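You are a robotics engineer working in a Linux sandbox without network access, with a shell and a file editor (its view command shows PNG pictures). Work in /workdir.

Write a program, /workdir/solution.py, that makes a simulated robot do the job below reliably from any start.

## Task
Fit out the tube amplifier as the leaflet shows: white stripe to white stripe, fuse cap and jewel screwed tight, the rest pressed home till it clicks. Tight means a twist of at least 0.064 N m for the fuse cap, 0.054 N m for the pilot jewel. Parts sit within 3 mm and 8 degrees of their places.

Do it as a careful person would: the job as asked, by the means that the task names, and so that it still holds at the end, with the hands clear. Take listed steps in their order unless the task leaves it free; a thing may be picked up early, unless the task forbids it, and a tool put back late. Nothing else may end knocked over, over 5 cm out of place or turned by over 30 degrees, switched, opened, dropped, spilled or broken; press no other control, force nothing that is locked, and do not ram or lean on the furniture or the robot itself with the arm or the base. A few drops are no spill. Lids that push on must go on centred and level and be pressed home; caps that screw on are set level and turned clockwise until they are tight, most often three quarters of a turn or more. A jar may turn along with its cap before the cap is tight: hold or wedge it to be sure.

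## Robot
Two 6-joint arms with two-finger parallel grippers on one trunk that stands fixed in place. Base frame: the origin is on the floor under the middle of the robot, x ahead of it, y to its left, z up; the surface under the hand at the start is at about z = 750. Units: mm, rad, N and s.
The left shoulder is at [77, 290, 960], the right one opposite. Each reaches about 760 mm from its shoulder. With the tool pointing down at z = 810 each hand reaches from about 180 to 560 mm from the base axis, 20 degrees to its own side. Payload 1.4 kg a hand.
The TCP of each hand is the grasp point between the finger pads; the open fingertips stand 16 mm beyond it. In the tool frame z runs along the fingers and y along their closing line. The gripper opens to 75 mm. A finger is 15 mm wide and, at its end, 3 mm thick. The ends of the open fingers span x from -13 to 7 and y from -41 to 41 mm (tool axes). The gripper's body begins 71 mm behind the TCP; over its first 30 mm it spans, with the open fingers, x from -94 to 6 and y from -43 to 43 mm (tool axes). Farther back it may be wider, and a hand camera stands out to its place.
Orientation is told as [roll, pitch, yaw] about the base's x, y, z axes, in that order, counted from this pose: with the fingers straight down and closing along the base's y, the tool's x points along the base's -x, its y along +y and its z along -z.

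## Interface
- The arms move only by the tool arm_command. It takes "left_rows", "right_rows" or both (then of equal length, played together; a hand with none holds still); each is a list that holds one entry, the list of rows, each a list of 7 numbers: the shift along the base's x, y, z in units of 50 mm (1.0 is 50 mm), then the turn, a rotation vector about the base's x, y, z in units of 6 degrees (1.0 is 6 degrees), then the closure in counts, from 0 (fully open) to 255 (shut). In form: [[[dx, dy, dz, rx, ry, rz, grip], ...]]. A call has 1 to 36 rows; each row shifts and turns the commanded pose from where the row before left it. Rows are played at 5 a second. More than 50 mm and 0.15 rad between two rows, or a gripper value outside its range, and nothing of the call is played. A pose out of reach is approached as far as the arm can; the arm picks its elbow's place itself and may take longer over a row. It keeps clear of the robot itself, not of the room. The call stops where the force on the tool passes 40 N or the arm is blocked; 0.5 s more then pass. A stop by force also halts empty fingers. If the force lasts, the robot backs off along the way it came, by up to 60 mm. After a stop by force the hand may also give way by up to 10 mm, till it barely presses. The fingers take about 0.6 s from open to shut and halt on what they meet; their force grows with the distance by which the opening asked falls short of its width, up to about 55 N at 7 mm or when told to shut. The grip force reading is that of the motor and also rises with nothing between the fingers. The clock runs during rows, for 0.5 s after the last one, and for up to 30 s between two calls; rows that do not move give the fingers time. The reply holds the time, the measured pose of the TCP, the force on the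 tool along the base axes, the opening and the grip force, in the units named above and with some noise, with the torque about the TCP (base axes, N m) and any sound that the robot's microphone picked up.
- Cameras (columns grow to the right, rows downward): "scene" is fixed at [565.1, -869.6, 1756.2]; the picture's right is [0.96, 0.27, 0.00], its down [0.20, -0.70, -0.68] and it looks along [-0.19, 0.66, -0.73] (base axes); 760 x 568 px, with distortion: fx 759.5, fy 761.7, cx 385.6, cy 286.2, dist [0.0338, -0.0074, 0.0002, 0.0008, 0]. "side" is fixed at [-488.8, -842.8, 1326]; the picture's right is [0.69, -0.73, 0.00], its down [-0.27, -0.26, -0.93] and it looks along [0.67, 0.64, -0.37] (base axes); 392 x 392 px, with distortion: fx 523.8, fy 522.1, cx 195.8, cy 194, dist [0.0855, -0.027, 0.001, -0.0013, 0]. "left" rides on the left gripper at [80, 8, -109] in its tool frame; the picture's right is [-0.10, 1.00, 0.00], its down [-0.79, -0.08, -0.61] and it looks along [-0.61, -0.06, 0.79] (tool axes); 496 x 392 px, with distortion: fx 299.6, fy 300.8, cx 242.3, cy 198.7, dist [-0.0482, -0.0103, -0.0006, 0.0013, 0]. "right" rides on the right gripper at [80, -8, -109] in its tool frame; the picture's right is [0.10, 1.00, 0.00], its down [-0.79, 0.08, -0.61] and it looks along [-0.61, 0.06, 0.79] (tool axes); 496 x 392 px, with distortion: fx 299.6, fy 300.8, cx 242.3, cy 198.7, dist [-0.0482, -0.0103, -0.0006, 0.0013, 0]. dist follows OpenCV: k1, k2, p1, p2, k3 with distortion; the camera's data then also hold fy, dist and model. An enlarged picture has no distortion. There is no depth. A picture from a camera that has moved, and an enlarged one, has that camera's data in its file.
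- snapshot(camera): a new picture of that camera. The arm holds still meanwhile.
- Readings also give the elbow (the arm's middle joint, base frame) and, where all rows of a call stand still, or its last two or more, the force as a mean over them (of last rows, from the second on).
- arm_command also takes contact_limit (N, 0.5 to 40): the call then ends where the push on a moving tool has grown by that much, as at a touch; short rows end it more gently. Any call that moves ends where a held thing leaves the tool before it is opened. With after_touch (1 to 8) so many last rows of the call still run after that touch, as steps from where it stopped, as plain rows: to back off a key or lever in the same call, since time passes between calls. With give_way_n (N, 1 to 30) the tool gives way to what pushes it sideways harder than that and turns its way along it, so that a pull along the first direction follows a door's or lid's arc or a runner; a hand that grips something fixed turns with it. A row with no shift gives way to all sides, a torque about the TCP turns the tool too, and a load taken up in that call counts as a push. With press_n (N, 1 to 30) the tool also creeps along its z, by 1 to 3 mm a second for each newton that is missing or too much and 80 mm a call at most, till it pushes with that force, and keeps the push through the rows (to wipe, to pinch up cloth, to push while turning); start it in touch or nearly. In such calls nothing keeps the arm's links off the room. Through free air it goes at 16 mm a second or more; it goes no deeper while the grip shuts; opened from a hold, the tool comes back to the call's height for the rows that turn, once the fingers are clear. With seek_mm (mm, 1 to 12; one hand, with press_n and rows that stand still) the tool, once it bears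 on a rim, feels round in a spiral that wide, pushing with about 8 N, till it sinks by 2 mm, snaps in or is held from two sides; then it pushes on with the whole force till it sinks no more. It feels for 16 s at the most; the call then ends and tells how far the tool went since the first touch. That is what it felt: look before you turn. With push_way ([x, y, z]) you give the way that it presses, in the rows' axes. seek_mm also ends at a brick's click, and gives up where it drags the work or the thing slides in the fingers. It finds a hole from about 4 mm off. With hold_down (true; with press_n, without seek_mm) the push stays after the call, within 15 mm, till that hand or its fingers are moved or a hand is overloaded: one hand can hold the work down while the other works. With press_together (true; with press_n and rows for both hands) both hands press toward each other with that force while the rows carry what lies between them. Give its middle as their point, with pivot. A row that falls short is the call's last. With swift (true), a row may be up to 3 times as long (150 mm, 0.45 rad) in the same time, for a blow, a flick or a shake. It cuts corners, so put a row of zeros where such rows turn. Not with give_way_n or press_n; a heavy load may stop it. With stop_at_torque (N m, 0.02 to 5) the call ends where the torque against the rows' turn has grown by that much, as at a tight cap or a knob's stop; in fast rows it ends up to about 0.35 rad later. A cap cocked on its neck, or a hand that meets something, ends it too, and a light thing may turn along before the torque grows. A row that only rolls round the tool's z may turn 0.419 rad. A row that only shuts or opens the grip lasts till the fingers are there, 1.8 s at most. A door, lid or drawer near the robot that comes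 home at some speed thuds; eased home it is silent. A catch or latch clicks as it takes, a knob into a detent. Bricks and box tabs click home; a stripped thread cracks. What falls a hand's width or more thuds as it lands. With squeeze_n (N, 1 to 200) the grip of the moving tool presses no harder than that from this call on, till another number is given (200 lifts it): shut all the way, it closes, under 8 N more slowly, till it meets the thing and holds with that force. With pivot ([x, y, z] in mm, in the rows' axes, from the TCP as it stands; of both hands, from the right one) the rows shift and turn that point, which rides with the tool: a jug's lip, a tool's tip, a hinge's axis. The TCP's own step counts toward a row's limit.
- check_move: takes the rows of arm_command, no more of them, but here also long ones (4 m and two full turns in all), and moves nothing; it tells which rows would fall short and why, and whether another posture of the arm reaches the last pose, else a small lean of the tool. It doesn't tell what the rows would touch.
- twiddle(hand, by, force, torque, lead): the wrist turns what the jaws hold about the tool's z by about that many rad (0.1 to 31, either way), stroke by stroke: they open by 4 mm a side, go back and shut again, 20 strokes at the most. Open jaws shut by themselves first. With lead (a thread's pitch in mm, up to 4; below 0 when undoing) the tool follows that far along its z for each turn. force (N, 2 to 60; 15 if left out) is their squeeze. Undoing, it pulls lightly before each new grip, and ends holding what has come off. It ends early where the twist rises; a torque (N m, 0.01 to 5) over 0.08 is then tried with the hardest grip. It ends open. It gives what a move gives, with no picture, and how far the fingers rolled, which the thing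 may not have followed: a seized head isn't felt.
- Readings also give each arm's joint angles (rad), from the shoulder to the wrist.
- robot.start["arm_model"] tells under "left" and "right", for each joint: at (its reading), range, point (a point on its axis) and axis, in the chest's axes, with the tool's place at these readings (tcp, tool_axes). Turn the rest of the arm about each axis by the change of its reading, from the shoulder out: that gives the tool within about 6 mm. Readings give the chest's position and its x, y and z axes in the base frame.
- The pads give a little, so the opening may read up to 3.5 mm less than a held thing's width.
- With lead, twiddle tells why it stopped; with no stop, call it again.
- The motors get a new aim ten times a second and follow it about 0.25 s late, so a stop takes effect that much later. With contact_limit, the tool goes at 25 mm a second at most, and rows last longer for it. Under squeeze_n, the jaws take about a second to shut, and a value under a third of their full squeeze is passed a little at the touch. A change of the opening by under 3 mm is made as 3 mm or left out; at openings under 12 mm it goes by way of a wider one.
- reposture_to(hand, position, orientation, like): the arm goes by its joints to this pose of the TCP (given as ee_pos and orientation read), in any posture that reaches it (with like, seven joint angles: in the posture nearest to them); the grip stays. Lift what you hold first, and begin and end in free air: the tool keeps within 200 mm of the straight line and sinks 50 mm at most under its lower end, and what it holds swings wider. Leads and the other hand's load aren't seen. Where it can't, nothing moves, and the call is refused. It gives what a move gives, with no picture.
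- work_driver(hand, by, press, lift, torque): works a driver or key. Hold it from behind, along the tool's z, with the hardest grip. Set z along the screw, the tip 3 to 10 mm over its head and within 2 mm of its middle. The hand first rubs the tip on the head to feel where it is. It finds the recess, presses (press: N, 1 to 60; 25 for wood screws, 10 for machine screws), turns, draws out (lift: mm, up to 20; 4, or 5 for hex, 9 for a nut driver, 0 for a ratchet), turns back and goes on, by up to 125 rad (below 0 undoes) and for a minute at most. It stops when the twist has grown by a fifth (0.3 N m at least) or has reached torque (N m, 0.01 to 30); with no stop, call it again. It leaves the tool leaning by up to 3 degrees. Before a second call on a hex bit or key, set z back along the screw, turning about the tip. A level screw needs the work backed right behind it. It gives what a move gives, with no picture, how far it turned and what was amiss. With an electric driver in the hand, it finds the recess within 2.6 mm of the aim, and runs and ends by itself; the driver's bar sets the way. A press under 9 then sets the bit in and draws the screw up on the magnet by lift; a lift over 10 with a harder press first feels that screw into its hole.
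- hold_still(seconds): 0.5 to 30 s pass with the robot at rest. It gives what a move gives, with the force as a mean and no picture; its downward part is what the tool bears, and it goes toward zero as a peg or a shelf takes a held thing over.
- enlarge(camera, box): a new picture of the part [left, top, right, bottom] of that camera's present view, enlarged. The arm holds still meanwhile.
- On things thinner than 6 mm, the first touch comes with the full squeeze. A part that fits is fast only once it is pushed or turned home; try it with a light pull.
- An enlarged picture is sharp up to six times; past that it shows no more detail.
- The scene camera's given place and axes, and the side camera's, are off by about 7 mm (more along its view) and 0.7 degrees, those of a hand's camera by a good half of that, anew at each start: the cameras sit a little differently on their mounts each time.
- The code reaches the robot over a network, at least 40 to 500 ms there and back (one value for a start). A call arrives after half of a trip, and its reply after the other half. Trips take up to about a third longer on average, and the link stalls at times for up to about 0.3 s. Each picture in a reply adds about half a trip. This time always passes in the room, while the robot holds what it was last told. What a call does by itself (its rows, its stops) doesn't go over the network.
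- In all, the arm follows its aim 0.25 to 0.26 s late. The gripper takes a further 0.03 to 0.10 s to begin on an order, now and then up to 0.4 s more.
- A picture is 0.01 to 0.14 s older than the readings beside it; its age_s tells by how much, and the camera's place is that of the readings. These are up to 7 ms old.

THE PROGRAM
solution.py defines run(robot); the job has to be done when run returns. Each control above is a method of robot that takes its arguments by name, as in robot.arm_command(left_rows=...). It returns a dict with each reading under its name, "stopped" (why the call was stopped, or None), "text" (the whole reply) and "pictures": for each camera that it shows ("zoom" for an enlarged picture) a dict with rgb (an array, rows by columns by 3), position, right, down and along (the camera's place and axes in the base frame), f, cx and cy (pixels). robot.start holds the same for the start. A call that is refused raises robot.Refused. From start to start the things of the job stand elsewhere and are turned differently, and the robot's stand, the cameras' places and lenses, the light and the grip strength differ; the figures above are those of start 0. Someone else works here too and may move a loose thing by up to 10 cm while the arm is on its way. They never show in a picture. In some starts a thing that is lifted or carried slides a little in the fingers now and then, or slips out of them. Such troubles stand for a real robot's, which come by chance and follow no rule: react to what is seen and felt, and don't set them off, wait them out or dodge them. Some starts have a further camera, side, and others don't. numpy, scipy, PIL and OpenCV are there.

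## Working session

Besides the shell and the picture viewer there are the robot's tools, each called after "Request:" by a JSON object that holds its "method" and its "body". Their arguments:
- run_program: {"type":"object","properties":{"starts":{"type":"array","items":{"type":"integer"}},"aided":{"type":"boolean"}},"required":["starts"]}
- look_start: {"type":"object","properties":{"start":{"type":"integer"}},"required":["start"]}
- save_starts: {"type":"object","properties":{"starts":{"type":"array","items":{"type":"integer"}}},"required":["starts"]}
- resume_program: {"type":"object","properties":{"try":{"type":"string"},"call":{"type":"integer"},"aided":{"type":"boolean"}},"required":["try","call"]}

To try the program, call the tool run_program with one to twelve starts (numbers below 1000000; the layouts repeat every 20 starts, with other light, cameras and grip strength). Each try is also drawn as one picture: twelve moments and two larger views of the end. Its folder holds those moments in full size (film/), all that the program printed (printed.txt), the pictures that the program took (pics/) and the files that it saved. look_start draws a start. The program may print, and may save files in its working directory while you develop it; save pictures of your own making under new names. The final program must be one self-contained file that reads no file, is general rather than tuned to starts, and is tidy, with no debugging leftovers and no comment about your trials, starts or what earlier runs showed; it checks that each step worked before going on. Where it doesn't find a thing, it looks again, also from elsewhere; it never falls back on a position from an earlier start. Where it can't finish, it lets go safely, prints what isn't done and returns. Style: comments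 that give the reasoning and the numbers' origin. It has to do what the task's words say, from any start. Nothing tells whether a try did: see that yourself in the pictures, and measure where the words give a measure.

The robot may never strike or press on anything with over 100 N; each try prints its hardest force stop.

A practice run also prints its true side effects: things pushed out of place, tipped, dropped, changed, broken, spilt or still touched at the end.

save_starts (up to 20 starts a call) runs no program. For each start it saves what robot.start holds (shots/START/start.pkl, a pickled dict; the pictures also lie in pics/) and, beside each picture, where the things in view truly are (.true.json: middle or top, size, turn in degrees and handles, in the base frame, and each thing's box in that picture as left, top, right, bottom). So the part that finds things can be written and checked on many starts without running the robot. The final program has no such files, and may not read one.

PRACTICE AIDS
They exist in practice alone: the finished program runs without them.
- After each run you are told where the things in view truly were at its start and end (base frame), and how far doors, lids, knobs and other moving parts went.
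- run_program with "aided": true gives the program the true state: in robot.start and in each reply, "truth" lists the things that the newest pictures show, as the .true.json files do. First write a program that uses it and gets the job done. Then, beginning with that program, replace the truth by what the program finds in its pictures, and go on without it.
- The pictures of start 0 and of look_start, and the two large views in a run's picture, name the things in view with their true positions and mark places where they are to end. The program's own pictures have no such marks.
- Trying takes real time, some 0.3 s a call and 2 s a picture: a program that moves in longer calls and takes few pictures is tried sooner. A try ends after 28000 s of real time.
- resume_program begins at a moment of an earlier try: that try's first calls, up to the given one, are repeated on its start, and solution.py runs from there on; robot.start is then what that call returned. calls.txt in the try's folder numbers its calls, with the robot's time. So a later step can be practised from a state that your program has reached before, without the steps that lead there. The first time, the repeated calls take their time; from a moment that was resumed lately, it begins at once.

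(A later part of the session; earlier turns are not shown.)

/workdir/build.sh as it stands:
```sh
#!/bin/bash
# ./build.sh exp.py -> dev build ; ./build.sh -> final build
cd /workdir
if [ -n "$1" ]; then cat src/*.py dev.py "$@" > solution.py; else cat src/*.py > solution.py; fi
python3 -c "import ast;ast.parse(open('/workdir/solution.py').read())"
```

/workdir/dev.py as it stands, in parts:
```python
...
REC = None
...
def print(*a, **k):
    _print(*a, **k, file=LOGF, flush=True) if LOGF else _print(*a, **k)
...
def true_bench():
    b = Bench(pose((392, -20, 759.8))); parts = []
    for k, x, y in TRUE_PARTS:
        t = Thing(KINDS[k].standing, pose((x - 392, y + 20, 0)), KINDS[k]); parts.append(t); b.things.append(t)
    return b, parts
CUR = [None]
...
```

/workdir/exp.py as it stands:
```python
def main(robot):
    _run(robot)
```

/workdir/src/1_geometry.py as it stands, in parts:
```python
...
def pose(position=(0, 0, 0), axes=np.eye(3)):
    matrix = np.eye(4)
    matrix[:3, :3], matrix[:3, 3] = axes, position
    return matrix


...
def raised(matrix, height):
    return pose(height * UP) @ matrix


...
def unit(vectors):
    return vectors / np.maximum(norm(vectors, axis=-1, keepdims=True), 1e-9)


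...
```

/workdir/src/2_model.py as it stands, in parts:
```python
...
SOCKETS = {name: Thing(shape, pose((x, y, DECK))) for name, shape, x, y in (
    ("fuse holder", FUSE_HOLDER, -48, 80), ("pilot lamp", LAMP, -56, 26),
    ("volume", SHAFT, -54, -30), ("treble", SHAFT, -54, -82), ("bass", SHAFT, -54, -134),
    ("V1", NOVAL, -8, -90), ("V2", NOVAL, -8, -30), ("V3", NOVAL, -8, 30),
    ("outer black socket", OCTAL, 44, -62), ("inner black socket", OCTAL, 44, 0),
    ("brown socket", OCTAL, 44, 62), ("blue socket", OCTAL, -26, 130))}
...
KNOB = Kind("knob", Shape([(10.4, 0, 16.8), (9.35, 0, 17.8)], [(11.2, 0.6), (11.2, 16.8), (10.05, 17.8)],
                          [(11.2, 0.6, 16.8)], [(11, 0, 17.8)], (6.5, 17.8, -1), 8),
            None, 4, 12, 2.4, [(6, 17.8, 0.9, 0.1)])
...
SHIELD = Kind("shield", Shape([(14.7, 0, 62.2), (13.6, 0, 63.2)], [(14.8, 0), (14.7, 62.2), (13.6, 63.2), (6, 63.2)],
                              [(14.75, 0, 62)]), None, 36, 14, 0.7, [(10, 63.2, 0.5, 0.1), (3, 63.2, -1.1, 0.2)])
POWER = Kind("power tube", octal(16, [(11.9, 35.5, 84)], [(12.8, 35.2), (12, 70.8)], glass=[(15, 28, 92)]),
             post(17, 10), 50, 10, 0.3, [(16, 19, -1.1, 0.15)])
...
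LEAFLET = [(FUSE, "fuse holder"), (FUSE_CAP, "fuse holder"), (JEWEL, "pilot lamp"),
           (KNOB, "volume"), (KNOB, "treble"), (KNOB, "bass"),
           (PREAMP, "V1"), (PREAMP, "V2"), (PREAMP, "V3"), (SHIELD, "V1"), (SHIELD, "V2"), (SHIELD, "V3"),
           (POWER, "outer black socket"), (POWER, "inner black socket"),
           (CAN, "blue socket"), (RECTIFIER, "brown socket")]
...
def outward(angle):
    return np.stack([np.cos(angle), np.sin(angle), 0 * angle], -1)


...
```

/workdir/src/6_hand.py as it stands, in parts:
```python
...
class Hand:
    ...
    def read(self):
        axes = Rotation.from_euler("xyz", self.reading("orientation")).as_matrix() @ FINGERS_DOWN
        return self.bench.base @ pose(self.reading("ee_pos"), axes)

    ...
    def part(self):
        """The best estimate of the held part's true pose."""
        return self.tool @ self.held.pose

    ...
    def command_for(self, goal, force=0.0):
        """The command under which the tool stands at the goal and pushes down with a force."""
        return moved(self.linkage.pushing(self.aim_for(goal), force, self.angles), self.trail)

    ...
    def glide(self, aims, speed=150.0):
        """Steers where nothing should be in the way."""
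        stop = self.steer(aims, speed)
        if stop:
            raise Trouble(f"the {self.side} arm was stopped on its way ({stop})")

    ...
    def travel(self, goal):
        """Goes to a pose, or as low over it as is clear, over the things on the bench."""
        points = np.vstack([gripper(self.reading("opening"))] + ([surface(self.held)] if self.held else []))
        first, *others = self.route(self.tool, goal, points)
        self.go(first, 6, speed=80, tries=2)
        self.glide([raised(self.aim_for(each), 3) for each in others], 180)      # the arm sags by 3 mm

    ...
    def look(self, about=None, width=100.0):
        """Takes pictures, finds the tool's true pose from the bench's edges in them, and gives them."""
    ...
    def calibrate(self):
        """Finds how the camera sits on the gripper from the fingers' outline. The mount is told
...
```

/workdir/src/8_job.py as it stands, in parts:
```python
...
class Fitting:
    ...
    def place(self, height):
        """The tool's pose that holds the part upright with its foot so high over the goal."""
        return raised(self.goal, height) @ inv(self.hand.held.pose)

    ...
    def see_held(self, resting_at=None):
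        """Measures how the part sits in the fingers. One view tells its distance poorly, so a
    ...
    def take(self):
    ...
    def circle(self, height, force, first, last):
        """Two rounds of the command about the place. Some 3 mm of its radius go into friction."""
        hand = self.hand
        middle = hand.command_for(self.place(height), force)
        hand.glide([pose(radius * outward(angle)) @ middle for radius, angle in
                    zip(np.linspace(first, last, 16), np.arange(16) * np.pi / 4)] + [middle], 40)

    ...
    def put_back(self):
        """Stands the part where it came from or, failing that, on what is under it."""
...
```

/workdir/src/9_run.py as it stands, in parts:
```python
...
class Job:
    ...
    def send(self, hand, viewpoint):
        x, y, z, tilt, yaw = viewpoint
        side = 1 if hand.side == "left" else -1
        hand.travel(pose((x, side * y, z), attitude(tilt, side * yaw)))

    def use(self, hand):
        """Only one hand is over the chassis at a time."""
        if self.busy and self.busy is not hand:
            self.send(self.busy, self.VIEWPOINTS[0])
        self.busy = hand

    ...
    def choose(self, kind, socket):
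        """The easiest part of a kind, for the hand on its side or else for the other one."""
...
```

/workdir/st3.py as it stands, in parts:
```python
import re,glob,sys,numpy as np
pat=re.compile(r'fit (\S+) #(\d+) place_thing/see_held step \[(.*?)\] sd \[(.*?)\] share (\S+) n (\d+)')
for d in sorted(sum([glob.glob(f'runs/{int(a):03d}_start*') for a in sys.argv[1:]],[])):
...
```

```bash
cd /workdir && cat ph.sh; awk '/===== fuse cap/,/DONE fuse cap/' runs/016_start47/dev.txt | grep -v 'fit ov' | cut -c1-170 | awk 'NR>20' | head -120
```

```text
#!/bin/bash
# ph.sh run_start kindregex linesregex
awk -v k="$2" '/^=====/{on=($0~k)} on' runs/$1/dev.txt | grep -E "=====|TROUBLE|DONE|$3" | sed -E 's/<run(<main)?//;s/<main//'
#131 go<come_down<bring t145 part [-0.4 0.3 38.9] [0.2 0.2 0.1] lag [-1 -1 -2] F [0 0 0] Tz 0.02 op 23.1  
#132 go<come_down<bring t146 part [0.3 0.2 37.3] [-0.1 -0.1 0.2] lag [-1 -2 -1] F [1 -1 -0] Tz -0.01 op 23.1  
#136 go<come_down<bring t148 part [-0.1 0.2 36.4] [0.1 0.2 -0.2] lag [-1 -2 -1] F [-1 1 -1] Tz 0.02 op 23.1  
#137 go<come_down<bring t149 part [-0.3 -0.6 33.5] [-0.1 -0.0 -0.1] lag [-1 -1 0] F [-2 1 -0] Tz -0.01 op 23.1  
#138 go<come_down<enter t150 part [-0.1 -0.6 33.6] [-0.1 -0.1 -0.2] lag [-1 -1 1] F [-0 1 0] Tz 0.00 op 23.1  
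#142 go<come_down<enter t152 part [0.8 -0.6 33.5] [-0.1 -0.3 0.0] lag [-1 0 -2] F [0 0 0] Tz 0.02 op 23.1  
#143 go<come_down<enter t153 part [-0.5 -0.4 29.7] [-0.0 -0.2 -0.0] lag [-1 0 -3] F [-0 -0 2] Tz -0.04 op 23.1  
#144 go<come_down<enter t154 part [-1.1 0.8 25.0] [0.2 0.5 0.0] lag [0 -0 -2] F [-1 -0 -0] Tz 0.00 op 23.1  
#148 go<come_down<enter t157 part [0.8 -0.9 24.6] [0.2 -0.1 -0.1] lag [-1 1 -2] F [-1 0 0] Tz 0.03 op 23.1  
#149 go<come_down<enter t158 part [0.3 0.3 22.7] [0.1 0.0 0.1] lag [-1 0 -1] F [-0 -1 1] Tz 0.00 op 23.1  
#150 enter<bring<bring t159 part [-0.1 0.7 21.6] [0.1 0.0 0.2] lag [-0 -0 -3] F [-0 -0 2] Tz -0.01 op 23.1  
#151 circle<enter<bring t163 part [-0.2 0.6 21.4] [0.1 0.2 0.2] lag [-2 3 -7] F [2 -1 4] Tz -0.01 op 23.1  
#152 circle<enter<bring t167 part [-0.1 0.1 18.4] [0.3 0.1 0.1] lag [-3 4 -4] F [2 -2 2] Tz 0.02 op 23.1  
#153 push<fasten<fasten t168 part [0.0 0.2 18.0] [0.3 0.1 0.0] lag [-4 6 -11] F [1 -1 6] Tz -0.03 op 23.1  
#154 roll<screw<fasten t176 part [-0.8 -1.4 19.0] [0.2 -0.8 -164.0] lag [0 1 -3] F [0 -1 3] Tz 0.01 op 23.1  
#155 set_opening<regrip<screw t177 tool [-48.9 79.7 85.5] [-0.1 -0.7 -104.6] lag [0 0 -2] F [-0 -0 1] Tz 0.03 op 35.0  
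#156 roll<regrip<screw t182 tool [-48.8 81.1 82.0] [0.3 0.0 74.8] lag [0 -1 2] F [-0 1 0] Tz -0.08 op 35.0  
#159 go<regrip<screw t184 tool [-48.7 80.2 84.3] [-0.0 0.2 75.0] lag [0 -1 2] F [2 0 -1] Tz -0.03 op 35.0  
#160 set_opening<shut<regrip t186 tool [-48.5 79.9 85.0] [-0.1 0.2 75.1] lag [0 -1 2] F [-0 -0 -0] Tz 0.01 op 23.1  
#161 roll<screw<fasten t195 part [-1.2 -1.5 17.5] [-0.0 -1.2 -179.5] lag [1 1 0] F [1 -2 1] Tz 0.00 op 22.8  
#162 set_opening<regrip<screw t196 tool [-48.8 78.9 85.2] [-0.0 -0.6 -104.5] lag [1 1 0] F [1 -0 -1] Tz 0.06 op 35.0  
#163 roll<regrip<screw t202 tool [-48.0 80.0 83.6] [0.3 -0.1 75.0] lag [-0 -0 2] F [2 -1 -1] Tz -0.01 op 35.0  
#164 go<regrip<screw t202 tool [-46.9 80.8 86.0] [-0.2 0.2 75.2] lag [-1 -1 1] F [-2 2 -1] Tz 0.03 op 35.0  
#165 go<regrip<screw t204 tool [-48.2 79.8 85.7] [-0.2 0.1 75.0] lag [-1 -1 0] F [0 0 -0] Tz -0.03 op 35.0  
#166 set_opening<shut<regrip t205 tool [-48.6 79.7 85.7] [-0.1 0.1 75.0] lag [-1 -1 0] F [-1 2 -0] Tz 0.02 op 22.8  
#167 roll<screw<fasten t214 part [-1.6 -1.8 17.8] [-0.3 -0.2 -179.1] lag [0 1 -1] F [1 -0 -0] Tz 0.05 op 22.8  
#168 set_opening<regrip<screw t215 tool [-48.7 78.7 85.5] [-0.1 -0.3 -104.7] lag [-0 0 0] F [1 -1 0] Tz 0.05 op 35.0  
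#169 roll<regrip<screw t221 tool [-48.4 79.3 84.7] [0.3 -0.1 74.7] lag [-0 -0 1] F [1 -1 -0] Tz -0.03 op 35.0  
#170 set_opening<shut<regrip t222 tool [-48.6 79.8 83.9] [0.1 -0.1 74.8] lag [-0 -1 2] F [-1 0 0] Tz -0.04 op 22.8  
#171 roll<screw<fasten t231 part [-1.5 -1.1 17.9] [-0.5 0.4 -179.3] lag [-0 0 1] F [1 -1 -1] Tz 0.02 op 22.8  
#172 set_opening<regrip<screw t232 tool [-48.8 79.1 84.7] [-0.3 0.1 -104.5] lag [0 0 1] F [1 -1 -1] Tz 0.06 op 35.0  
#173 roll<regrip<screw t238 tool [-47.8 79.1 84.3] [-0.0 -0.1 74.7] lag [-1 0 1] F [2 -2 0] Tz -0.06 op 35.0  
#174 go<regrip<screw t239 tool [-48.9 80.2 84.4] [0.4 -0.2 75.0] lag [-0 -0 2] F [-0 -0 -2] Tz -0.04 op 35.0  
#175 go<regrip<screw t240 tool [-47.6 79.7 85.7] [-0.1 0.2 75.1] lag [-1 0 2] F [-2 2 -1] Tz -0.02 op 35.0  
#176 set_opening<shut<regrip t241 tool [-47.9 79.9 85.8] [-0.1 0.2 75.1] lag [-0 -0 2] F [0 -1 -1] Tz -0.01 op 22.8  
#177 roll<screw<fasten t249 part [-0.6 -0.5 18.0] [-0.5 -0.6 -179.5] lag [0 -0 -0] F [0 -2 0] Tz 0.01 op 22.8  
#178 set_opening<regrip<screw t250 tool [-48.2 79.9 86.1] [0.0 -0.3 -104.7] lag [-0 -0 0] F [1 -1 0] Tz 0.03 op 34.7  
#179 roll<regrip<screw t256 tool [-46.9 79.9 85.8] [-0.0 -0.0 75.0] lag [-2 -0 1] F [2 -1 -1] Tz -0.02 op 34.7  
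#180 set_opening<shut<regrip t257 tool [-48.2 80.1 86.1] [0.2 -0.2 74.8] lag [-0 -0 0] F [0 -0 -1] Tz -0.02 op 22.8  
#181 roll<screw<fasten t265 part [-1.0 -1.8 17.7] [-0.5 -0.1 -178.9] lag [0 2 -0] F [4 -4 2] Tz 0.05 op 22.8  
#182 set_opening<regrip<screw t266 tool [-49.0 79.0 86.7] [-0.3 -0.3 -104.0] lag [1 1 -0] F [0 -0 0] Tz -0.02 op 35.7  
#183 roll<regrip<screw t272 tool [-48.0 79.2 86.9] [-0.1 -0.1 74.7] lag [-1 0 -0] F [1 -2 0] Tz -0.02 op 35.7  
#184 go<regrip<screw t273 tool [-48.4 80.4 85.1] [-0.1 -0.1 75.0] lag [-0 0 -0] F [2 -1 0] Tz -0.04 op 35.7  
#185 set_opening<shut<regrip t274 tool [-48.1 80.5 85.0] [-0.0 -0.2 75.4] lag [-0 -0 -0] F [-2 1 -1] Tz -0.01 op 22.8  
#186 roll<screw<fasten t277 part [-1.6 -2.1 17.5] [-0.3 0.1 -48.3] lag [0 0 0] F [0 0 1] Tz 0.00 op 22.8  stopped in row 7 (left hand): the torque grew by the amount aske
#187 set_opening<regrip<screw t279 tool [-48.8 78.2 85.8] [-0.2 0.2 27.4] lag [-0 0 -0] F [1 -1 1] Tz 0.01 op 35.0  
#188 roll<regrip<screw t281 tool [-48.5 80.8 83.9] [0.2 0.1 75.0] lag [0 -1 2] F [-2 2 0] Tz -0.05 op 35.0  
#189 go<regrip<screw t282 tool [-48.7 79.9 84.8] [-0.1 -0.0 75.4] lag [1 -1 2] F [3 -1 1] Tz -0.01 op 35.0  
#190 set_opening<shut<regrip t284 tool [-48.5 79.7 86.0] [-0.2 0.1 75.4] lag [1 -1 1] F [0 1 -0] Tz 0.08 op 22.8  
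#191 roll<screw<fasten t284 part [0.8 0.5 17.2] [-0.0 0.1 -0.8] lag [0 0 0] F [0 -1 1] Tz -0.01 op 22.8  stopped in row 2 (left hand): the torque grew by the amount asked
#192 roll<screw<fasten t286 part [0.9 1.0 17.1] [-0.1 -0.1 -13.6] lag [-0 -1 1] F [-2 0 0] Tz 0.22 op 22.8  
#193 set_opening<let_go<fasten t287 tool [-48.2 80.9 85.9] [-0.3 0.2 60.3] lag [0 -1 1] F [-2 0 -0] Tz 0.07 op 34.0  
#194 let_go<fasten<fasten t288 tool [-49.0 81.5 111.6] [0.2 0.2 60.0] lag [1 -2 4] F [-1 1 -1] Tz 0.04 op 34.0  
DONE fuse cap
```

```bash
cd /workdir && python3 st2.py 'knob|shield|cap' 16 | grep -v '^[a-z]'; awk '/^=====/{n++} n==5' runs/016_start47/dev.txt | grep -E '=====|come_down|enter|see_held' | sed -E 's/<bring//g; s/place_thing\///' | cut -c1-150 | head -90
```

```text
    47 e(0.0,0.2,12.0|3) c(-0.7,0.7,12.0|2) c(-0.7,0.6,12.1|3) c(-1.5,0.0,12.1|3) e(-1.9,-1.5,21.5|-1) e(-0.8,-0.3,11.9|3) c(-1.0,-0.4,11.7|2) c(-1.4,0.1,11.8|1) c(-1.5,0.0,11.8|5) e(-1.2,-1.2,21.6|-1) e(-1.1,-0.8,11.9|3) c(-1.8,-0.1,12.1|3) c(-1.8,0.2,12.0|2) c(-1.5,-0.3,12.0|2) e(-0.8,-1.5,21.8|-1) e(1.4,0.2,10.5|2)
    46 e(1.6,1.1,14.2|2) c(0.4,1.3,13.8|1) c(0.0,1.5,13.7|1) c(-0.5,1.9,13.9|2) e(-0.9,-1.1,21.4|-1) e(1.1,0.4,12.7|1) c(-0.8,-0.5,5.3|0)
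    47 e(0.5,0.6,13.6|2) c(-0.3,1.1,13.6|2) c(-1.1,0.5,13.6|2) c(-0.8,0.5,13.4|2) e(-1.0,-1.9,20.9|-2) e(-0.1,-0.4,12.6|1) c(-1.2,0.3,7.9|0)
    47 e(-1.6,-0.3,14.1|6) c(-2.1,-0.3,14.1|3) c(-2.2,-0.2,14.1|2) c(-3.0,0.5,13.9|5) e(-1.6,-1.1,20.8|-1) e(1.2,1.6,14.1|2) c(0.1,2.1,13.8|2) c(-0.1,0.8,13.7|2) c(-0.5,-0.9,13.6|2) e(-0.4,-1.8,23.6|-0) e(-0.0,0.1,13.7|2) c(-0.6,-0.1,13.5|2) c(-1.2,0.5,13.8|1) c(-1.2,0.7,13.8|2) e(0.2,-2.1,21.5|-1) e(-0.7,-0.5,13.9|2) c(-1.0,-0.7,13.6|2) c(-1.4,-0.3,6.4|-0)
===== knob right [ -63.4  -276.68] 20 0 swing 0 spare 14 t 473.6
#351 go<come_down<enter t498 part [1.2 0.4 25.7] [0.1 -0.1 0.3] lag [-1 -0 -3] F [0 1 0] Tz -0.01 op 20.7  
   fit ov115 #354 see_held step [ 0.44 -0.07 -0.49 -0.25  0.29 -0.  ] sd [0.22 0.06 0.16 0.27 0.19 0.1 ] share 0.86 n 106 0.0s
   fit ov116 #354 see_held step [ 0.62 -0.08 -0.63 -0.39  0.29 -0.  ] sd [0.24 0.06 0.17 0.28 0.2  0.1 ] share 0.87 n 106 0.1s
#355 go<come_down<enter t500 part [0.5 -0.8 20.8] [-0.3 0.0 0.1] lag [-1 0 -3] F [0 -0 1] Tz -0.02 op 20.7  
#356 go<come_down<enter t501 part [0.1 -0.2 18.3] [-0.0 0.0 -0.4] lag [-1 0 -3] F [1 1 1] Tz 0.01 op 20.7  
#357 go<come_down<enter t502 part [0.6 0.9 16.8] [-0.0 -0.1 -0.2] lag [-2 -0 -3] F [1 -1 2] Tz 0.02 op 20.7  
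   fit ov118 #360 see_held step [ 0.09 -0.01 -0.1  -0.2   0.04 -0.01] sd [0.22 0.06 0.15 0.26 0.19 0.1 ] share 0.86 n 105 0.0s
   fit ov119 #360 see_held step [ 0.14 -0.02 -0.13 -0.24  0.04 -0.01] sd [0.24 0.06 0.17 0.27 0.2  0.1 ] share 0.86 n 105 0.1s
#361 go<come_down<enter t505 part [-0.4 -0.9 13.8] [-0.2 -0.0 -0.1] lag [-1 0 -2] F [0 -0 0] Tz 0.00 op 20.7  
#362 go<come_down<enter t506 part [-0.7 -0.5 13.6] [0.1 0.3 0.2] lag [-1 1 -3] F [-2 -1 1] Tz -0.05 op 20.7  
#363 enter t507 part [0.0 0.2 12.0] [0.1 0.2 0.2] lag [-1 0 -6] F [-1 -0 3] Tz -0.05 op 20.7  
#364 circle<enter t511 part [-0.7 0.7 12.0] [0.6 -0.1 0.3] lag [-6 -4 -9] F [-1 -1 2] Tz 0.01 op 20.7  
#365 circle<enter t515 part [-0.7 0.6 12.1] [0.7 0.1 0.3] lag [-6 -4 -9] F [-1 -1 3] Tz 0.00 op 20.7  
#366 circle<enter t520 part [-1.5 0.0 12.1] [0.7 0.3 0.3] lag [-5 -3 -9] F [0 0 3] Tz 0.04 op 20.7  
   fit ov121 #369 see_held step [ 0.01  0.    0.21  0.01 -0.12 -0.01] sd [0.21 0.06 0.16 0.26 0.22 0.1 ] share 0.70 n 103 0.0s
   fit ov122 #369 see_held step [-0.42  0.02  0.6   0.11 -0.3  -0.  ] sd [0.27 0.06 0.21 0.27 0.22 0.1 ] share 0.77 n 101 0.1s
#370 enter t522 part [-1.9 -1.5 21.5] [-0.1 0.6 0.3] lag [1 2 2] F [-0 0 -1] Tz 0.03 op 20.7  
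#371 go<come_down<enter t523 part [1.2 0.1 24.5] [-0.1 -0.0 -0.2] lag [-1 2 1] F [1 -0 -1] Tz -0.01 op 20.7  
   fit ov124 #374 see_held step [ 0.07 -0.   -0.08 -0.01  0.09 -0.01] sd [0.22 0.06 0.15 0.25 0.18 0.1 ] share 0.85 n 105 0.0s
   fit ov125 #374 see_held step [ 0.1  -0.   -0.1  -0.01  0.1  -0.01] sd [0.24 0.06 0.17 0.27 0.19 0.1 ] share 0.86 n 105 0.1s
#375 go<come_down<enter t526 part [0.8 0.8 23.3] [0.0 -0.1 -0.2] lag [-1 1 -1] F [2 2 -0] Tz 0.03 op 20.7  
#376 go<come_down<enter t527 part [0.1 -0.1 20.6] [0.1 -0.3 -0.1] lag [-1 1 -3] F [-0 1 0] Tz 0.01 op 20.7  
#377 go<come_down<enter t528 part [0.8 0.5 17.9] [0.2 -0.4 0.1] lag [-2 1 -5] F [-0 1 1] Tz -0.04 op 20.7  
   fit ov127 #380 see_held step [-0.06  0.    0.02  0.02  0.05 -0.01] sd [0.22 0.06 0.15 0.26 0.19 0.1 ] share 0.84 n 105 0.0s
   fit ov128 #380 see_held step [-0.08  0.    0.03  0.03  0.05 -0.01] sd [0.24 0.06 0.17 0.28 0.19 0.1 ] share 0.84 n 105 0.1s
#381 go<come_down<enter t530 part [-0.5 -0.5 13.1] [-0.1 0.1 0.1] lag [-2 1 -3] F [-1 -1 1] Tz -0.03 op 20.7  
#382 go<come_down<enter t531 part [-0.8 -0.1 13.2] [-0.1 0.1 0.2] lag [-1 1 -3] F [0 -1 0] Tz 0.02 op 20.7  
#383 enter t532 part [-0.8 -0.3 11.9] [-0.2 0.2 0.2] lag [-1 1 -6] F [-1 -1 3] Tz -0.02 op 20.7  
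#384 circle<enter t536 part [-1.0 -0.4 11.7] [0.1 0.2 0.2] lag [-6 -2 -8] F [-1 -2 2] Tz 0.02 op 20.7  
#385 circle<enter t540 part [-1.4 0.1 11.8] [0.6 0.5 0.2] lag [-6 -3 -8] F [-2 -1 1] Tz 0.04 op 20.7  
#386 circle<enter t545 part [-1.5 0.0 11.8] [0.7 0.5 0.3] lag [-6 -3 -8] F [-2 -1 5] Tz 0.04 op 20.7  
   fit ov130 #389 see_held step [-0.01  0.01  0.24  0.06 -0.24 -0.01] sd [0.21 0.06 0.16 0.26 0.21 0.1 ] share 0.78 n 103 0.0s
   fit ov131 #389 see_held step [-0.33  0.02  0.51  0.12 -0.31 -0.01] sd [0.26 0.06 0.2  0.26 0.21 0.1 ] share 0.79 n 102 0.1s
#390 enter t547 part [-1.2 -1.2 21.6] [-0.1 0.6 0.1] lag [-0 2 2] F [1 1 -1] Tz 0.05 op 20.7  
#391 go<come_down<enter t548 part [-0.8 -0.2 24.7] [-0.1 0.0 0.2] lag [0 2 1] F [0 0 -1] Tz 0.04 op 20.7  
   fit ov133 #394 see_held step [ 0.06  0.01 -0.09  0.01  0.12 -0.01] sd [0.21 0.06 0.15 0.25 0.19 0.1 ] share 0.86 n 105 0.0s
   fit ov134 #394 see_held step [ 0.08  0.01 -0.1   0.02  0.13 -0.01] sd [0.23 0.06 0.16 0.27 0.19 0.1 ] share 0.86 n 105 0.1s
#395 go<come_down<enter t551 part [0.7 1.7 23.9] [0.4 -0.1 -0.3] lag [-0 1 -2] F [-1 -1 1] Tz 0.00 op 20.7  
#396 go<come_down<enter t552 part [0.9 0.7 20.5] [0.2 -0.4 -0.3] lag [-1 0 -4] F [0 -0 0] Tz -0.01 op 20.7  
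#397 go<come_down<enter t552 part [1.2 0.1 16.2] [0.1 -0.2 0.0] lag [-2 0 -4] F [-0 1 1] Tz -0.02 op 20.7  
   fit ov136 #400 see_held step [-0.03 -0.   -0.   -0.03  0.06 -0.01] sd [0.21 0.06 0.15 0.25 0.19 0.1 ] share 0.85 n 105 0.0s
   fit ov137 #400 see_held step [-0.04 -0.   -0.   -0.03  0.06 -0.01] sd [0.24 0.06 0.17 0.27 0.19 0.1 ] share 0.85 n 105 0.1s
#401 go<come_down<enter t555 part [-0.6 -0.1 14.5] [-0.1 0.1 0.1] lag [-1 0 -3] F [-0 -1 2] Tz -0.01 op 20.7  
#402 go<come_down<enter t556 part [-0.8 -0.7 13.3] [-0.3 0.2 0.1] lag [-1 1 -3] F [-1 -1 1] Tz -0.02 op 20.7  
#403 enter t557 part [-1.1 -0.8 11.9] [-0.3 0.4 0.1] lag [-1 1 -6] F [-2 0 3] Tz -0.03 op 20.7  
#404 circle<enter t561 part [-1.8 -0.1 12.1] [0.0 0.4 0.3] lag [-5 -3 -9] F [-1 -2 3] Tz 0.04 op 20.7  
#405 circle<enter t566 part [-1.8 0.2 12.0] [0.3 0.5 0.3] lag [-5 -3 -8] F [-1 -2 2] Tz 0.03 op 20.7  
#406 circle<enter t570 part [-1.5 -0.3 12.0] [0.2 0.5 0.3] lag [-5 -3 -8] F [-1 -1 2] Tz 0.04 op 20.7  
   fit ov139 #409 see_held step [ 0.06  0.01  0.17  0.06 -0.1  -0.01] sd [0.21 0.06 0.16 0.26 0.21 0.1 ] share 0.77 n 103 0.0s
   fit ov140 #409 see_held step [-0.25  0.03  0.43  0.14 -0.2  -0.01] sd [0.27 0.06 0.22 0.26 0.22 0.1 ] share 0.78 n 102 0.1s
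#410 enter t572 part [-0.8 -1.5 21.8] [-0.3 0.6 0.0] lag [-1 2 1] F [0 0 -1] Tz 0.04 op 20.7  
#411 go<come_down<enter t573 part [-0.1 1.1 25.4] [-0.1 -0.1 0.0] lag [-0 1 -0] F [1 1 0] Tz -0.01 op 20.7  
   fit ov142 #414 see_held step [-0.   -0.    0.   -0.03  0.01 -0.01] sd [0.21 0.06 0.15 0.26 0.18 0.1 ] share 0.84 n 103 0.0s
   fit ov143 #414 see_held step [-0.01 -0.01  0.01 -0.03  0.01 -0.01] sd [0.23 0.06 0.17 0.27 0.18 0.1 ] share 0.84 n 103 0.1s
#415 go<come_down<enter t576 part [0.9 1.0 23.9] [0.1 -0.5 0.1] lag [-1 -0 -3] F [-0 1 0] Tz 0.03 op 20.7  
#416 go<come_down<enter t577 part [-0.7 0.7 19.9] [0.2 -0.0 0.1] lag [-0 -1 -4] F [-0 0 -0] Tz -0.06 op 20.7  
#417 go<come_down<enter t578 part [-0.5 -0.2 16.2] [0.2 0.0 0.1] lag [0 -0 -4] F [-1 -1 2] Tz -0.04 op 20.7  
   fit ov145 #420 see_held step [-0.07  0.01  0.03  0.03  0.02 -0.01] sd [0.21 0.06 0.15 0.26 0.19 0.1 ] share 0.88 n 105 0.0s
   fit ov146 #420 see_held step [-0.09  0.01  0.05  0.04  0.03 -0.01] sd [0.24 0.06 0.17 0.27 0.19 0.1 ] share 0.89 n 105 0.1s
#421 go<come_down<enter t580 part [-1.2 -0.9 13.6] [-0.0 0.3 -0.1] lag [1 1 -3] F [-1 -1 0] Tz -0.03 op 20.7  
#422 go<come_down<enter t581 part [0.8 0.4 12.9] [-0.1 0.1 -0.1] lag [0 0 -2] F [0 -0 0] Tz 0.01 op 20.7  
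#423 enter t582 part [1.4 0.2 10.5] [-0.0 -0.1 -0.1] lag [-0 0 -4] F [-0 1 2] Tz -0.02 op 20.7  
```

```bash
cd /workdir && cat > st4.py <<'EOF'
import re,glob,sys,numpy as np
pat=re.compile(r'#(\d+) (\S+) t\d+ part \[(.*?)\] \[(.*?)\] lag \[(.*?)\] F \[(.*?)\]')
V=lambda s:np.array([float(x) for x in s.split()])
P=[]
for d in sorted(sum([glob.glob(f'runs/{int(a):03d}_start*') for a in sys.argv[1:]],[])):
    ev=[(int(m[1]),m[2],V(m[3])) for m in pat.finditer(open(d+'/dev.txt').read())]
    for a,b in zip(ev,ev[1:]):
        if b[0]==a[0]+1 and a[1].startswith('go<come') and (b[1].startswith('go<come') or b[1].startswith('enter')) and b[2][2]<a[2][2]+1: P.append((b[1].startswith('go'),a[2],b[2]))
for go in (True,False):
    A=np.array([p[1] for p in P if p[0]==go]);B=np.array([p[2] for p in P if p[0]==go])
    for k in (0,1):
        s,c=np.polyfit(A[:,k],B[:,k],1); print('go' if go else 'drop','xy'[k],len(A),'sd before %.2f after %.2f slope %.2f const %.2f'%(A[:,k].std(),B[:,k].std(),s,c))
EOF
python3 st4.py 15 16
cat > exp_entry.py <<'EOF'
DRAW = False
def stratA(j, mouth):
    for radii in ((2, 4.5), (4.5, 6.5), (6.5, 8), (2, 4.5), (4.5, 6.5)):
        j.circle(mouth, 2.5, *radii)
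        if j.foot < mouth - 1.5: return True
def make_rub(force, reach0, speed):
    def rub(j, mouth):
        hand, reach, bias, way = j.hand, reach0, np.zeros(3), np.zeros(3)
        for k in range(14):
            spot = j.goal[:3, 3] + 0.3 * np.sqrt(k) * outward(2.4 * k)
            miss = (spot - hand.part[:3, 3]) * (1, 1, 0)
            if k: reach = np.clip(reach + 0.7 * (1.5 + miss @ way), 2, 10)
            way = unit(miss); bias += 0.3 * miss
            hand.glide([pose(spot - j.goal[:3, 3] + bias + reach * way) @ hand.command_for(j.place(mouth), force)], speed)
            if j.foot < mouth - 1.5: return True
    return rub
STR = dict(A=stratA, C=make_rub(2.5, 5, 20), D=make_rub(1.5, 4, 20))
def main(robot):
    job = Job(robot, list(LEAFLET))
    for hand in job.hands:
        hand.calibrate()
        for v in Job.OVERVIEWS: job.send(hand, v); hand.look()
        job.send(hand, Job.VIEWPOINTS[0]); hand.look()
    job.bench.things += true_bench()[1]
    rng = np.random.default_rng(int(abs(robot.start['left_ee_pos'][0]) * 10))
    for kind, name in ((KNOB, 'treble'), (SHIELD, 'V3'), (POWER, 'outer black socket')):
        j = job.choose(kind, SOCKETS[name]); job.use(j.hand); CUR[0] = j; hand = j.hand
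        print('=====', kind.name, hand.side, j.tilt, j.yaw)
        j.take(); hand.travel(j.place(j.approach + 15)); hand.look(); mouth = kind.mouth; goal = j.goal
        for rep in range(7):
            for s, f in STR.items():
                hand.go(pose(1.7 * outward(np.array(rng.uniform(0, 6.3)))) @ j.place(mouth + 4), 0.5, 50, 2)
                hand.glide([raised(hand.aim, mouth - 3 - j.foot)], 15)
                if j.foot < mouth - 1.5: print('RES', kind.name, s, 'direct')
                else:
                    t = hand.reply['time_s']; n = len(REC.log); ok = f(j, mouth)
                    print('RES', kind.name, s, 'in' if ok else 'FAIL', round(hand.reply['time_s'] - t, 1), len(REC.log) - n)
                hand.glide([hand.command_for(j.place(mouth + 14))], 40)
            j.see_held()
        j.put_back(); CUR[0] = None
    job.use(None)
EOF
./build.sh exp_entry.py
```

```text
go x 1031 sd before 0.84 after 0.78 slope 0.01 const -0.01
go y 1031 sd before 0.79 after 0.68 slope 0.02 const 0.06
drop x 273 sd before 0.68 after 0.81 slope 0.59 const 0.45
drop y 273 sd before 0.59 after 0.85 slope 0.83 const 0.02
```

Request:
{"method": "run_program", "body": {"starts": [46,47]}}

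```text
start 46: the program ran to its end; ended at 1200 s after 690 calls; force stops 0; side effects: none; picture: runs/017_start46/film.png
truly, at the start (base frame, mm): mains fuse middle [388.0, 195.0, 776.0], turned -90.0 degrees; fuse cap middle [328.0, 195.0, 770.0], turned -90.0 degrees; pilot jewel middle [328.0, 257.0, 770.0], turned -90.0 degrees; amplifier knob middle [328.0, -235.0, 768.0], turned -90.0 degrees; amplifier knob middle [328.0, -297.0, 768.0], turned -90.0 degrees; amplifier knob middle [328.0, -359.0, 768.0], turned -90.0 degrees; preamp tube middle [392.0, -235.0, 788.0], turned -90.0 degrees; preamp tube middle [392.0, -297.0, 788.0], turned -90.0 degrees; preamp tube middle [392.0, -359.0, 788.0], turned -90.0 degrees; tube shield middle [456.0, -235.0, 791.0], turned -90.0 degrees; tube shield middle [456.0, -297.0, 791.0], turned -90.0 degrees; tube shield middle [456.0, -359.0, 791.0], turned -90.0 degrees; rectifier tube middle [454.0, 195.0, 810.0], turned -90.0 degrees; power tube middle [454.0, 257.0, 806.0], turned -90.0 degrees; power tube middle [454.0, 319.0, 806.0], turned -90.0 degrees; filter can middle [388.0, 319.0, 800.0], turned -90.0 degrees
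truly, at the end (base frame, mm): mains fuse middle [388.0, 195.0, 776.0], turned -90.0 degrees; fuse cap middle [328.0, 195.0, 770.0], turned -90.0 degrees; pilot jewel middle [328.0, 257.0, 770.0], turned -90.0 degrees; amplifier knob middle [328.0, -235.0, 768.0], turned -90.0 degrees; amplifier knob middle [328.0, -297.0, 768.0], turned -90.0 degrees; amplifier knob middle [328.0, -359.0, 768.0], turned -90.0 degrees; preamp tube middle [392.0, -235.0, 788.0], turned -90.0 degrees; preamp tube middle [392.0, -297.0, 788.0], turned -90.0 degrees; preamp tube middle [392.0, -359.0, 788.0], turned -90.0 degrees; tube shield middle [456.0, -235.0, 791.0], turned -90.0 degrees; tube shield middle [456.0, -297.0, 791.0], turned -90.0 degrees; tube shield middle [456.0, -360.0, 791.0], turned -89.0 degrees; rectifier tube middle [454.0, 195.0, 810.0], turned -90.0 degrees; power tube middle [454.0, 257.0, 806.0], turned -90.0 degrees; power tube middle [436.0, -82.0, 852.0], turned -88.0 degrees; filter can middle [388.0, 319.0, 800.0], turned -90.0 degrees
TROUBLE the left arm was stopped on its way (out of reach) 687
TROUBLE the left arm was stopped on its way (out of reach) 690
t call last):
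  File "solution.py", line 1578, in run
    try: main(REC)
         ~~~~^^^^^
  File "solution.py", line 1620, in main
    j.put_back(); CUR[0] = None
    ~~~~~~~~~~^^
  File "solution.py", line 1312, in put_back
    self.let_go()
    ~~~~~~~~~~~^^
  File "solution.py", line 1293, in let_go
    hand.glide([raised(hand.aim, self.over + 3)], 50)
    ~~~~~~~~~~^^^^^^^^^^^^^^^^^^^^^^^^^^^^^^^^^^^^^^^
  File "solution.py", line 732, in glide
    raise Trouble(f"the {self.side} arm was stopped on its way ({stop})")
<run_path>.Trouble: the left arm was stopped on its way (out of reach)

start 47: the program ran to its end; ended at 897 s after 668 calls; force stops 0; side effects: none; picture: runs/017_start47/film.png
truly, at the start (base frame, mm): mains fuse middle [388.0, 195.0, 776.0], turned -90.0 degrees; fuse cap middle [328.0, 195.0, 770.0], turned -90.0 degrees; pilot jewel middle [328.0, 257.0, 770.0], turned -90.0 degrees; amplifier knob middle [328.0, -235.0, 768.0], turned -90.0 degrees; amplifier knob middle [328.0, -297.0, 768.0], turned -90.0 degrees; amplifier knob middle [328.0, -359.0, 768.0], turned -90.0 degrees; preamp tube middle [392.0, -235.0, 788.0], turned -90.0 degrees; preamp tube middle [392.0, -297.0, 788.0], turned -90.0 degrees; preamp tube middle [392.0, -359.0, 788.0], turned -90.0 degrees; tube shield middle [456.0, -235.0, 791.0], turned -90.0 degrees; tube shield middle [456.0, -297.0, 791.0], turned -90.0 degrees; tube shield middle [456.0, -359.0, 791.0], turned -90.0 degrees; rectifier tube middle [454.0, 195.0, 810.0], turned -90.0 degrees; power tube middle [454.0, 257.0, 806.0], turned -90.0 degrees; power tube middle [454.0, 319.0, 806.0], turned -90.0 degrees; filter can middle [388.0, 319.0, 800.0], turned -90.0 degrees
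truly, at the end (base frame, mm): mains fuse middle [388.0, 195.0, 776.0], turned -90.0 degrees; fuse cap middle [328.0, 195.0, 770.0], turned -90.0 degrees; pilot jewel middle [328.0, 257.0, 770.0], turned -90.0 degrees; amplifier knob middle [328.0, -235.0, 768.0], turned -90.0 degrees; amplifier knob middle [328.0, -297.0, 768.0], turned -90.0 degrees; amplifier knob middle [327.0, -358.0, 768.0], turned -89.0 degrees; preamp tube middle [392.0, -235.0, 788.0], turned -90.0 degrees; preamp tube middle [392.0, -297.0, 788.0], turned -90.0 degrees; preamp tube middle [392.0, -359.0, 788.0], turned -90.0 degrees; tube shield middle [456.0, -235.0, 791.0], turned -90.0 degrees; tube shield middle [456.0, -297.0, 791.0], turned -90.0 degrees; tube shield middle [454.0, -359.0, 791.0], turned -90.0 degrees; rectifier tube middle [454.0, 195.0, 810.0], turned -90.0 degrees; power tube middle [454.0, 257.0, 806.0], turned -90.0 degrees; power tube middle [436.0, -82.0, 852.0], turned -90.0 degrees; filter can middle [388.0, 319.0, 800.0], turned -90.0 degrees
TROUBLE the left arm was stopped on its way (out of reach) 665
TROUBLE the left arm was stopped on its way (out of reach) 668
t call last):
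  File "solution.py", line 1578, in run
    try: main(REC)
         ~~~~^^^^^
  File "solution.py", line 1620, in main
    j.put_back(); CUR[0] = None
    ~~~~~~~~~~^^
  File "solution.py", line 1312, in put_back
    self.let_go()
    ~~~~~~~~~~~^^
  File "solution.py", line 1293, in let_go
    hand.glide([raised(hand.aim, self.over + 3)], 50)
    ~~~~~~~~~~^^^^^^^^^^^^^^^^^^^^^^^^^^^^^^^^^^^^^^^
  File "solution.py", line 732, in glide
    raise Trouble(f"the {self.side} arm was stopped on its way ({stop})")
<run_path>.Trouble: the left arm was stopped on its way (out of reach)
```

```bash
cd /workdir && cat > st5.py <<'EOF'
import re,glob,sys,collections
D=collections.defaultdict(list)
for d in sorted(sum([glob.glob(f'runs/{int(a):03d}_start*') for a in sys.argv[1:]],[])):
    for m in re.finditer(r'^RES (.*) ([A-Z]) (direct|in|FAIL)(?: (\S+) (\d+))?',open(d+'/dev.txt').read(),re.M):
        D[m[1],m[2]].append('.' if m[3]=='direct' else 'X' if m[3]=='FAIL' else m[5])
for k in sorted(D): print(k,' '.join(D[k]))
EOF
python3 st5.py 17; awk '/^=====/{n++} n==2' runs/017_start47/dev.txt | grep -E 'rub<|RES' | sed -E 's/<main.*t[0-9]+ part//; s/Tz.*//' | head -60; tail -25 runs/017_start47/dev.txt | grep '^#' | cut -c1-200
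```

```text
('knob', 'A') X 3 3 3 . 3 X 1 2 . X 1 X X
('knob', 'C') 11 5 3 2 . 1 5 6 3 7 . 4 9 1
('knob', 'D') 4 . 2 3 5 2 3 4 6 2 6 . 2 .
('power tube', 'A') 1 . 1 1 1 . 1 . 1 . 2 1 1 3
('power tube', 'C') 1 . 1 1 1 1 1 1 1 1 1 1 1 4
('power tube', 'D') 1 1 1 1 1 . . 1 1 . 1 . 1 4
('shield', 'A') X X 2 X X X X 1 X 1 X 2 3 3
('shield', 'C') 1 X X 1 X 4 1 1 4 8 10 X 4 4
('shield', 'D') 3 11 1 8 4 14 5 4 3 7 5 3 3 3
RES shield A in 4.2 1
#296 rub [-1.9 0.8 8.6] [-0.6 0.5 -0.2] lag [-2 0 -2] F [-2 -5 0] 
RES shield C in 1.4 1
#301 rub [0.0 1.6 15.0] [0.6 -0.7 0.1] lag [-5 -3 -6] F [2 1 3] 
#302 rub [1.6 -0.2 14.7] [0.8 -1.0 0.1] lag [-4 -6 -6] F [1 3 1] 
#303 rub [-1.9 0.1 13.0] [0.7 -1.0 -0.2] lag [-6 -4 -4] F [3 2 2] 
#304 rub [1.3 -1.9 10.5] [-0.4 0.5 0.2] lag [3 0 -1] F [-1 -2 -0] 
RES shield D in 5.2 4
RES shield A FAIL 21.0 5
#321 rub [1.6 1.4 14.1] [0.7 -0.8 0.2] lag [-6 -9 -10] F [1 2 3] 
#322 rub [0.1 2.6 14.0] [1.0 -1.1 0.3] lag [-9 -9 -10] F [3 2 3] 
#323 rub [0.1 -3.0 13.2] [1.0 -0.6 0.4] lag [-3 -10 -10] F [0 3 2] 
#324 rub [-1.4 0.1 10.3] [-1.5 0.3 0.2] lag [-1 4 -6] F [-1 -2 0] 
RES shield C in 5.9 4
#329 rub [0.9 0.9 14.2] [0.9 -0.6 0.1] lag [-4 -6 -6] F [3 4 3] 
#330 rub [-1.6 -0.2 14.1] [0.9 -0.6 0.2] lag [-5 -5 -6] F [2 2 3] 
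#331 rub [1.5 -2.7 12.2] [-0.0 0.4 0.3] lag [3 -1 -4] F [-3 -1 -1] 
RES shield D in 3.8 3
RES shield A in 4.4 1
#344 rub [0.9 0.3 14.0] [0.5 -0.7 0.0] lag [-6 -8 -9] F [2 2 3] 
#345 rub [-1.4 1.7 14.1] [0.4 -1.1 -0.2] lag [-8 -5 -9] F [2 2 3] 
#346 rub [-0.7 -2.7 13.5] [0.4 -0.1 0.3] lag [1 -6 -8] F [-2 -1 1] 
#347 rub [-2.4 -0.4 13.9] [-0.8 0.6 0.1] lag [1 3 -9] F [-2 -2 2] 
#348 rub [-0.2 -2.1 13.7] [-0.9 0.6 0.3] lag [4 -0 -8] F [-3 -2 3] 
#349 rub [-0.2 1.7 13.9] [-1.2 0.8 0.2] lag [1 4 -9] F [-2 -2 1] 
#350 rub [2.5 0.1 13.9] [1.0 -0.9 0.1] lag [-4 -11 -9] F [1 3 2] 
#351 rub [-2.2 -0.2 11.2] [0.5 -1.2 -0.4] lag [-10 -5 -6] F [2 1 -0] 
RES shield C in 11.9 8
#356 rub [-1.0 -1.1 13.6] [-0.5 0.6 0.3] lag [3 2 -7] F [-2 -2 0] 
#357 rub [-1.5 0.7 13.7] [-0.7 0.9 0.4] lag [3 3 -7] F [-1 -2 -0] 
#358 rub [1.1 0.2 14.0] [0.3 0.7 0.7] lag [4 -5 -7] F [4 4 3] 
#359 rub [-1.0 2.6 14.0] [-0.0 -0.5 0.1] lag [-5 -1 -7] F [2 1 3] 
#360 rub [1.0 0.1 13.8] [1.0 -0.0 0.5] lag [-0 -8 -7] F [1 3 4] 
#361 rub [-1.8 -1.0 13.7] [1.1 -0.2 0.4] lag [-4 -6 -7] F [2 2 2] 
#362 rub [0.4 0.7 6.7] [-1.1 1.7 0.4] lag [4 4 0] F [2 2 0] 
RES shield D in 9.7 7
RES shield A FAIL 21.1 5
#379 rub [0.8 1.5 14.1] [0.8 -0.8 0.0] lag [-6 -7 -11] F [1 1 3] 
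#380 rub [0.9 0.7 14.1] [1.2 -1.0 -0.1] lag [-8 -8 -11] F [2 4 4] 
#381 rub [-0.2 -0.1 14.0] [1.3 -1.1 -0.0] lag [-8 -10 -11] F [2 3 3] 
#382 rub [-1.8 -0.1 13.9] [-1.3 1.3 0.2] lag [4 3 -10] F [-2 -2 2] 
#383 rub [1.2 0.0 13.9] [-0.5 1.2 0.5] lag [4 -4 -11] F [0 2 4] 
#384 rub [-1.4 1.5 14.0] [1.4 -1.1 -0.0] lag [-9 -9 -11] F [2 2 3] 
#385 rub [-0.5 -2.3 13.5] [0.3 0.9 0.5] lag [5 -6 -10] F [-3 -2 2] 
#386 rub [-2.6 0.7 13.8] [-1.1 0.5 -0.1] lag [0 4 -10] F [-2 -4 3] 
#387 rub [0.5 -2.0 14.1] [-0.6 1.3 0.6] lag [7 -2 -11] F [0 2 3] 
#388 rub [-2.2 1.4 8.0] [-1.2 0.1 -0.2] lag [-5 4 -5] F [1 -1 0] 
RES shield C in 15.6 10
#393 rub [-1.1 -1.7 13.6] [0.2 -0.1 -0.1] lag [-0 -2 -4] F [-3 -1 1] 
#394 rub [-1.6 -0.2 14.0] [-0.5 0.7 0.1] lag [4 3 -4] F [-1 -2 -0] 
#395 rub [2.0 -2.4 14.3] [-0.4 0.8 0.1] lag [4 1 -5] F [-1 1 1] 
#396 rub [-1.2 1.4 13.9] [-0.4 0.6 -0.1] lag [-0 3 -4] F [0 1 1] 
#397 rub [0.7 -2.3 9.3] [-0.3 0.7 -0.1] lag [1 -2 0] F [2 1 -1] 
RES shield D in 6.5 5
RES shield A in 8.6 2
#411 rub [0.3 0.9 13.9] [0.1 -0.8 -0.1] lag [-7 -3 -9] F [2 0 2] 
#412 rub [1.2 -0.5 13.9] [0.4 -1.1 -0.2] lag [-7 -6 -9] F [2 2 3] 
#413 rub [-2.0 -0.3 13.8] [-0.0 -1.1 -0.3] lag [-8 -2 -9] F [2 -1 3] 
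#414 rub [0.4 -2.1 13.6] [-1.1 0.7 0.3] lag [4 2 -9] F [-3 -2 3] 
#415 rub [-2.0 0.4 13.9] [-1.3 -0.3 -0.2] lag [-4 4 -9] F [1 -1 2] 
#665 put_back<main<run t893 part [-15.2 -402.5 150.5] [-0.6 -0.4 -0.8] lag [0 0 0] F [-1 1 -1] Tz 0.01 op 28.6  out of reach
#666 put_back<main<run t895 part [-16.9 -400.9 132.1] [0.2 0.1 -0.8] lag [0 0 0] F [3 -3 2] Tz 0.00 op 28.6  stopped in row 1 (left hand): the force on the tool changed by as much as was asked; the co
#667 set_opening<let_go<put_back t896 tool [41.2 -59.3 197.4] [0.1 -26.1 -31.0] lag [-0 -0 1] F [3 -2 0] Tz -0.01 op 41.5  
#668 let_go<put_back<main t897 tool [42.0 -61.2 219.4] [-0.4 -27.1 -30.8] lag [0 0 0] F [-2 2 -1] Tz 0.00 op 41.5  out of reach
```

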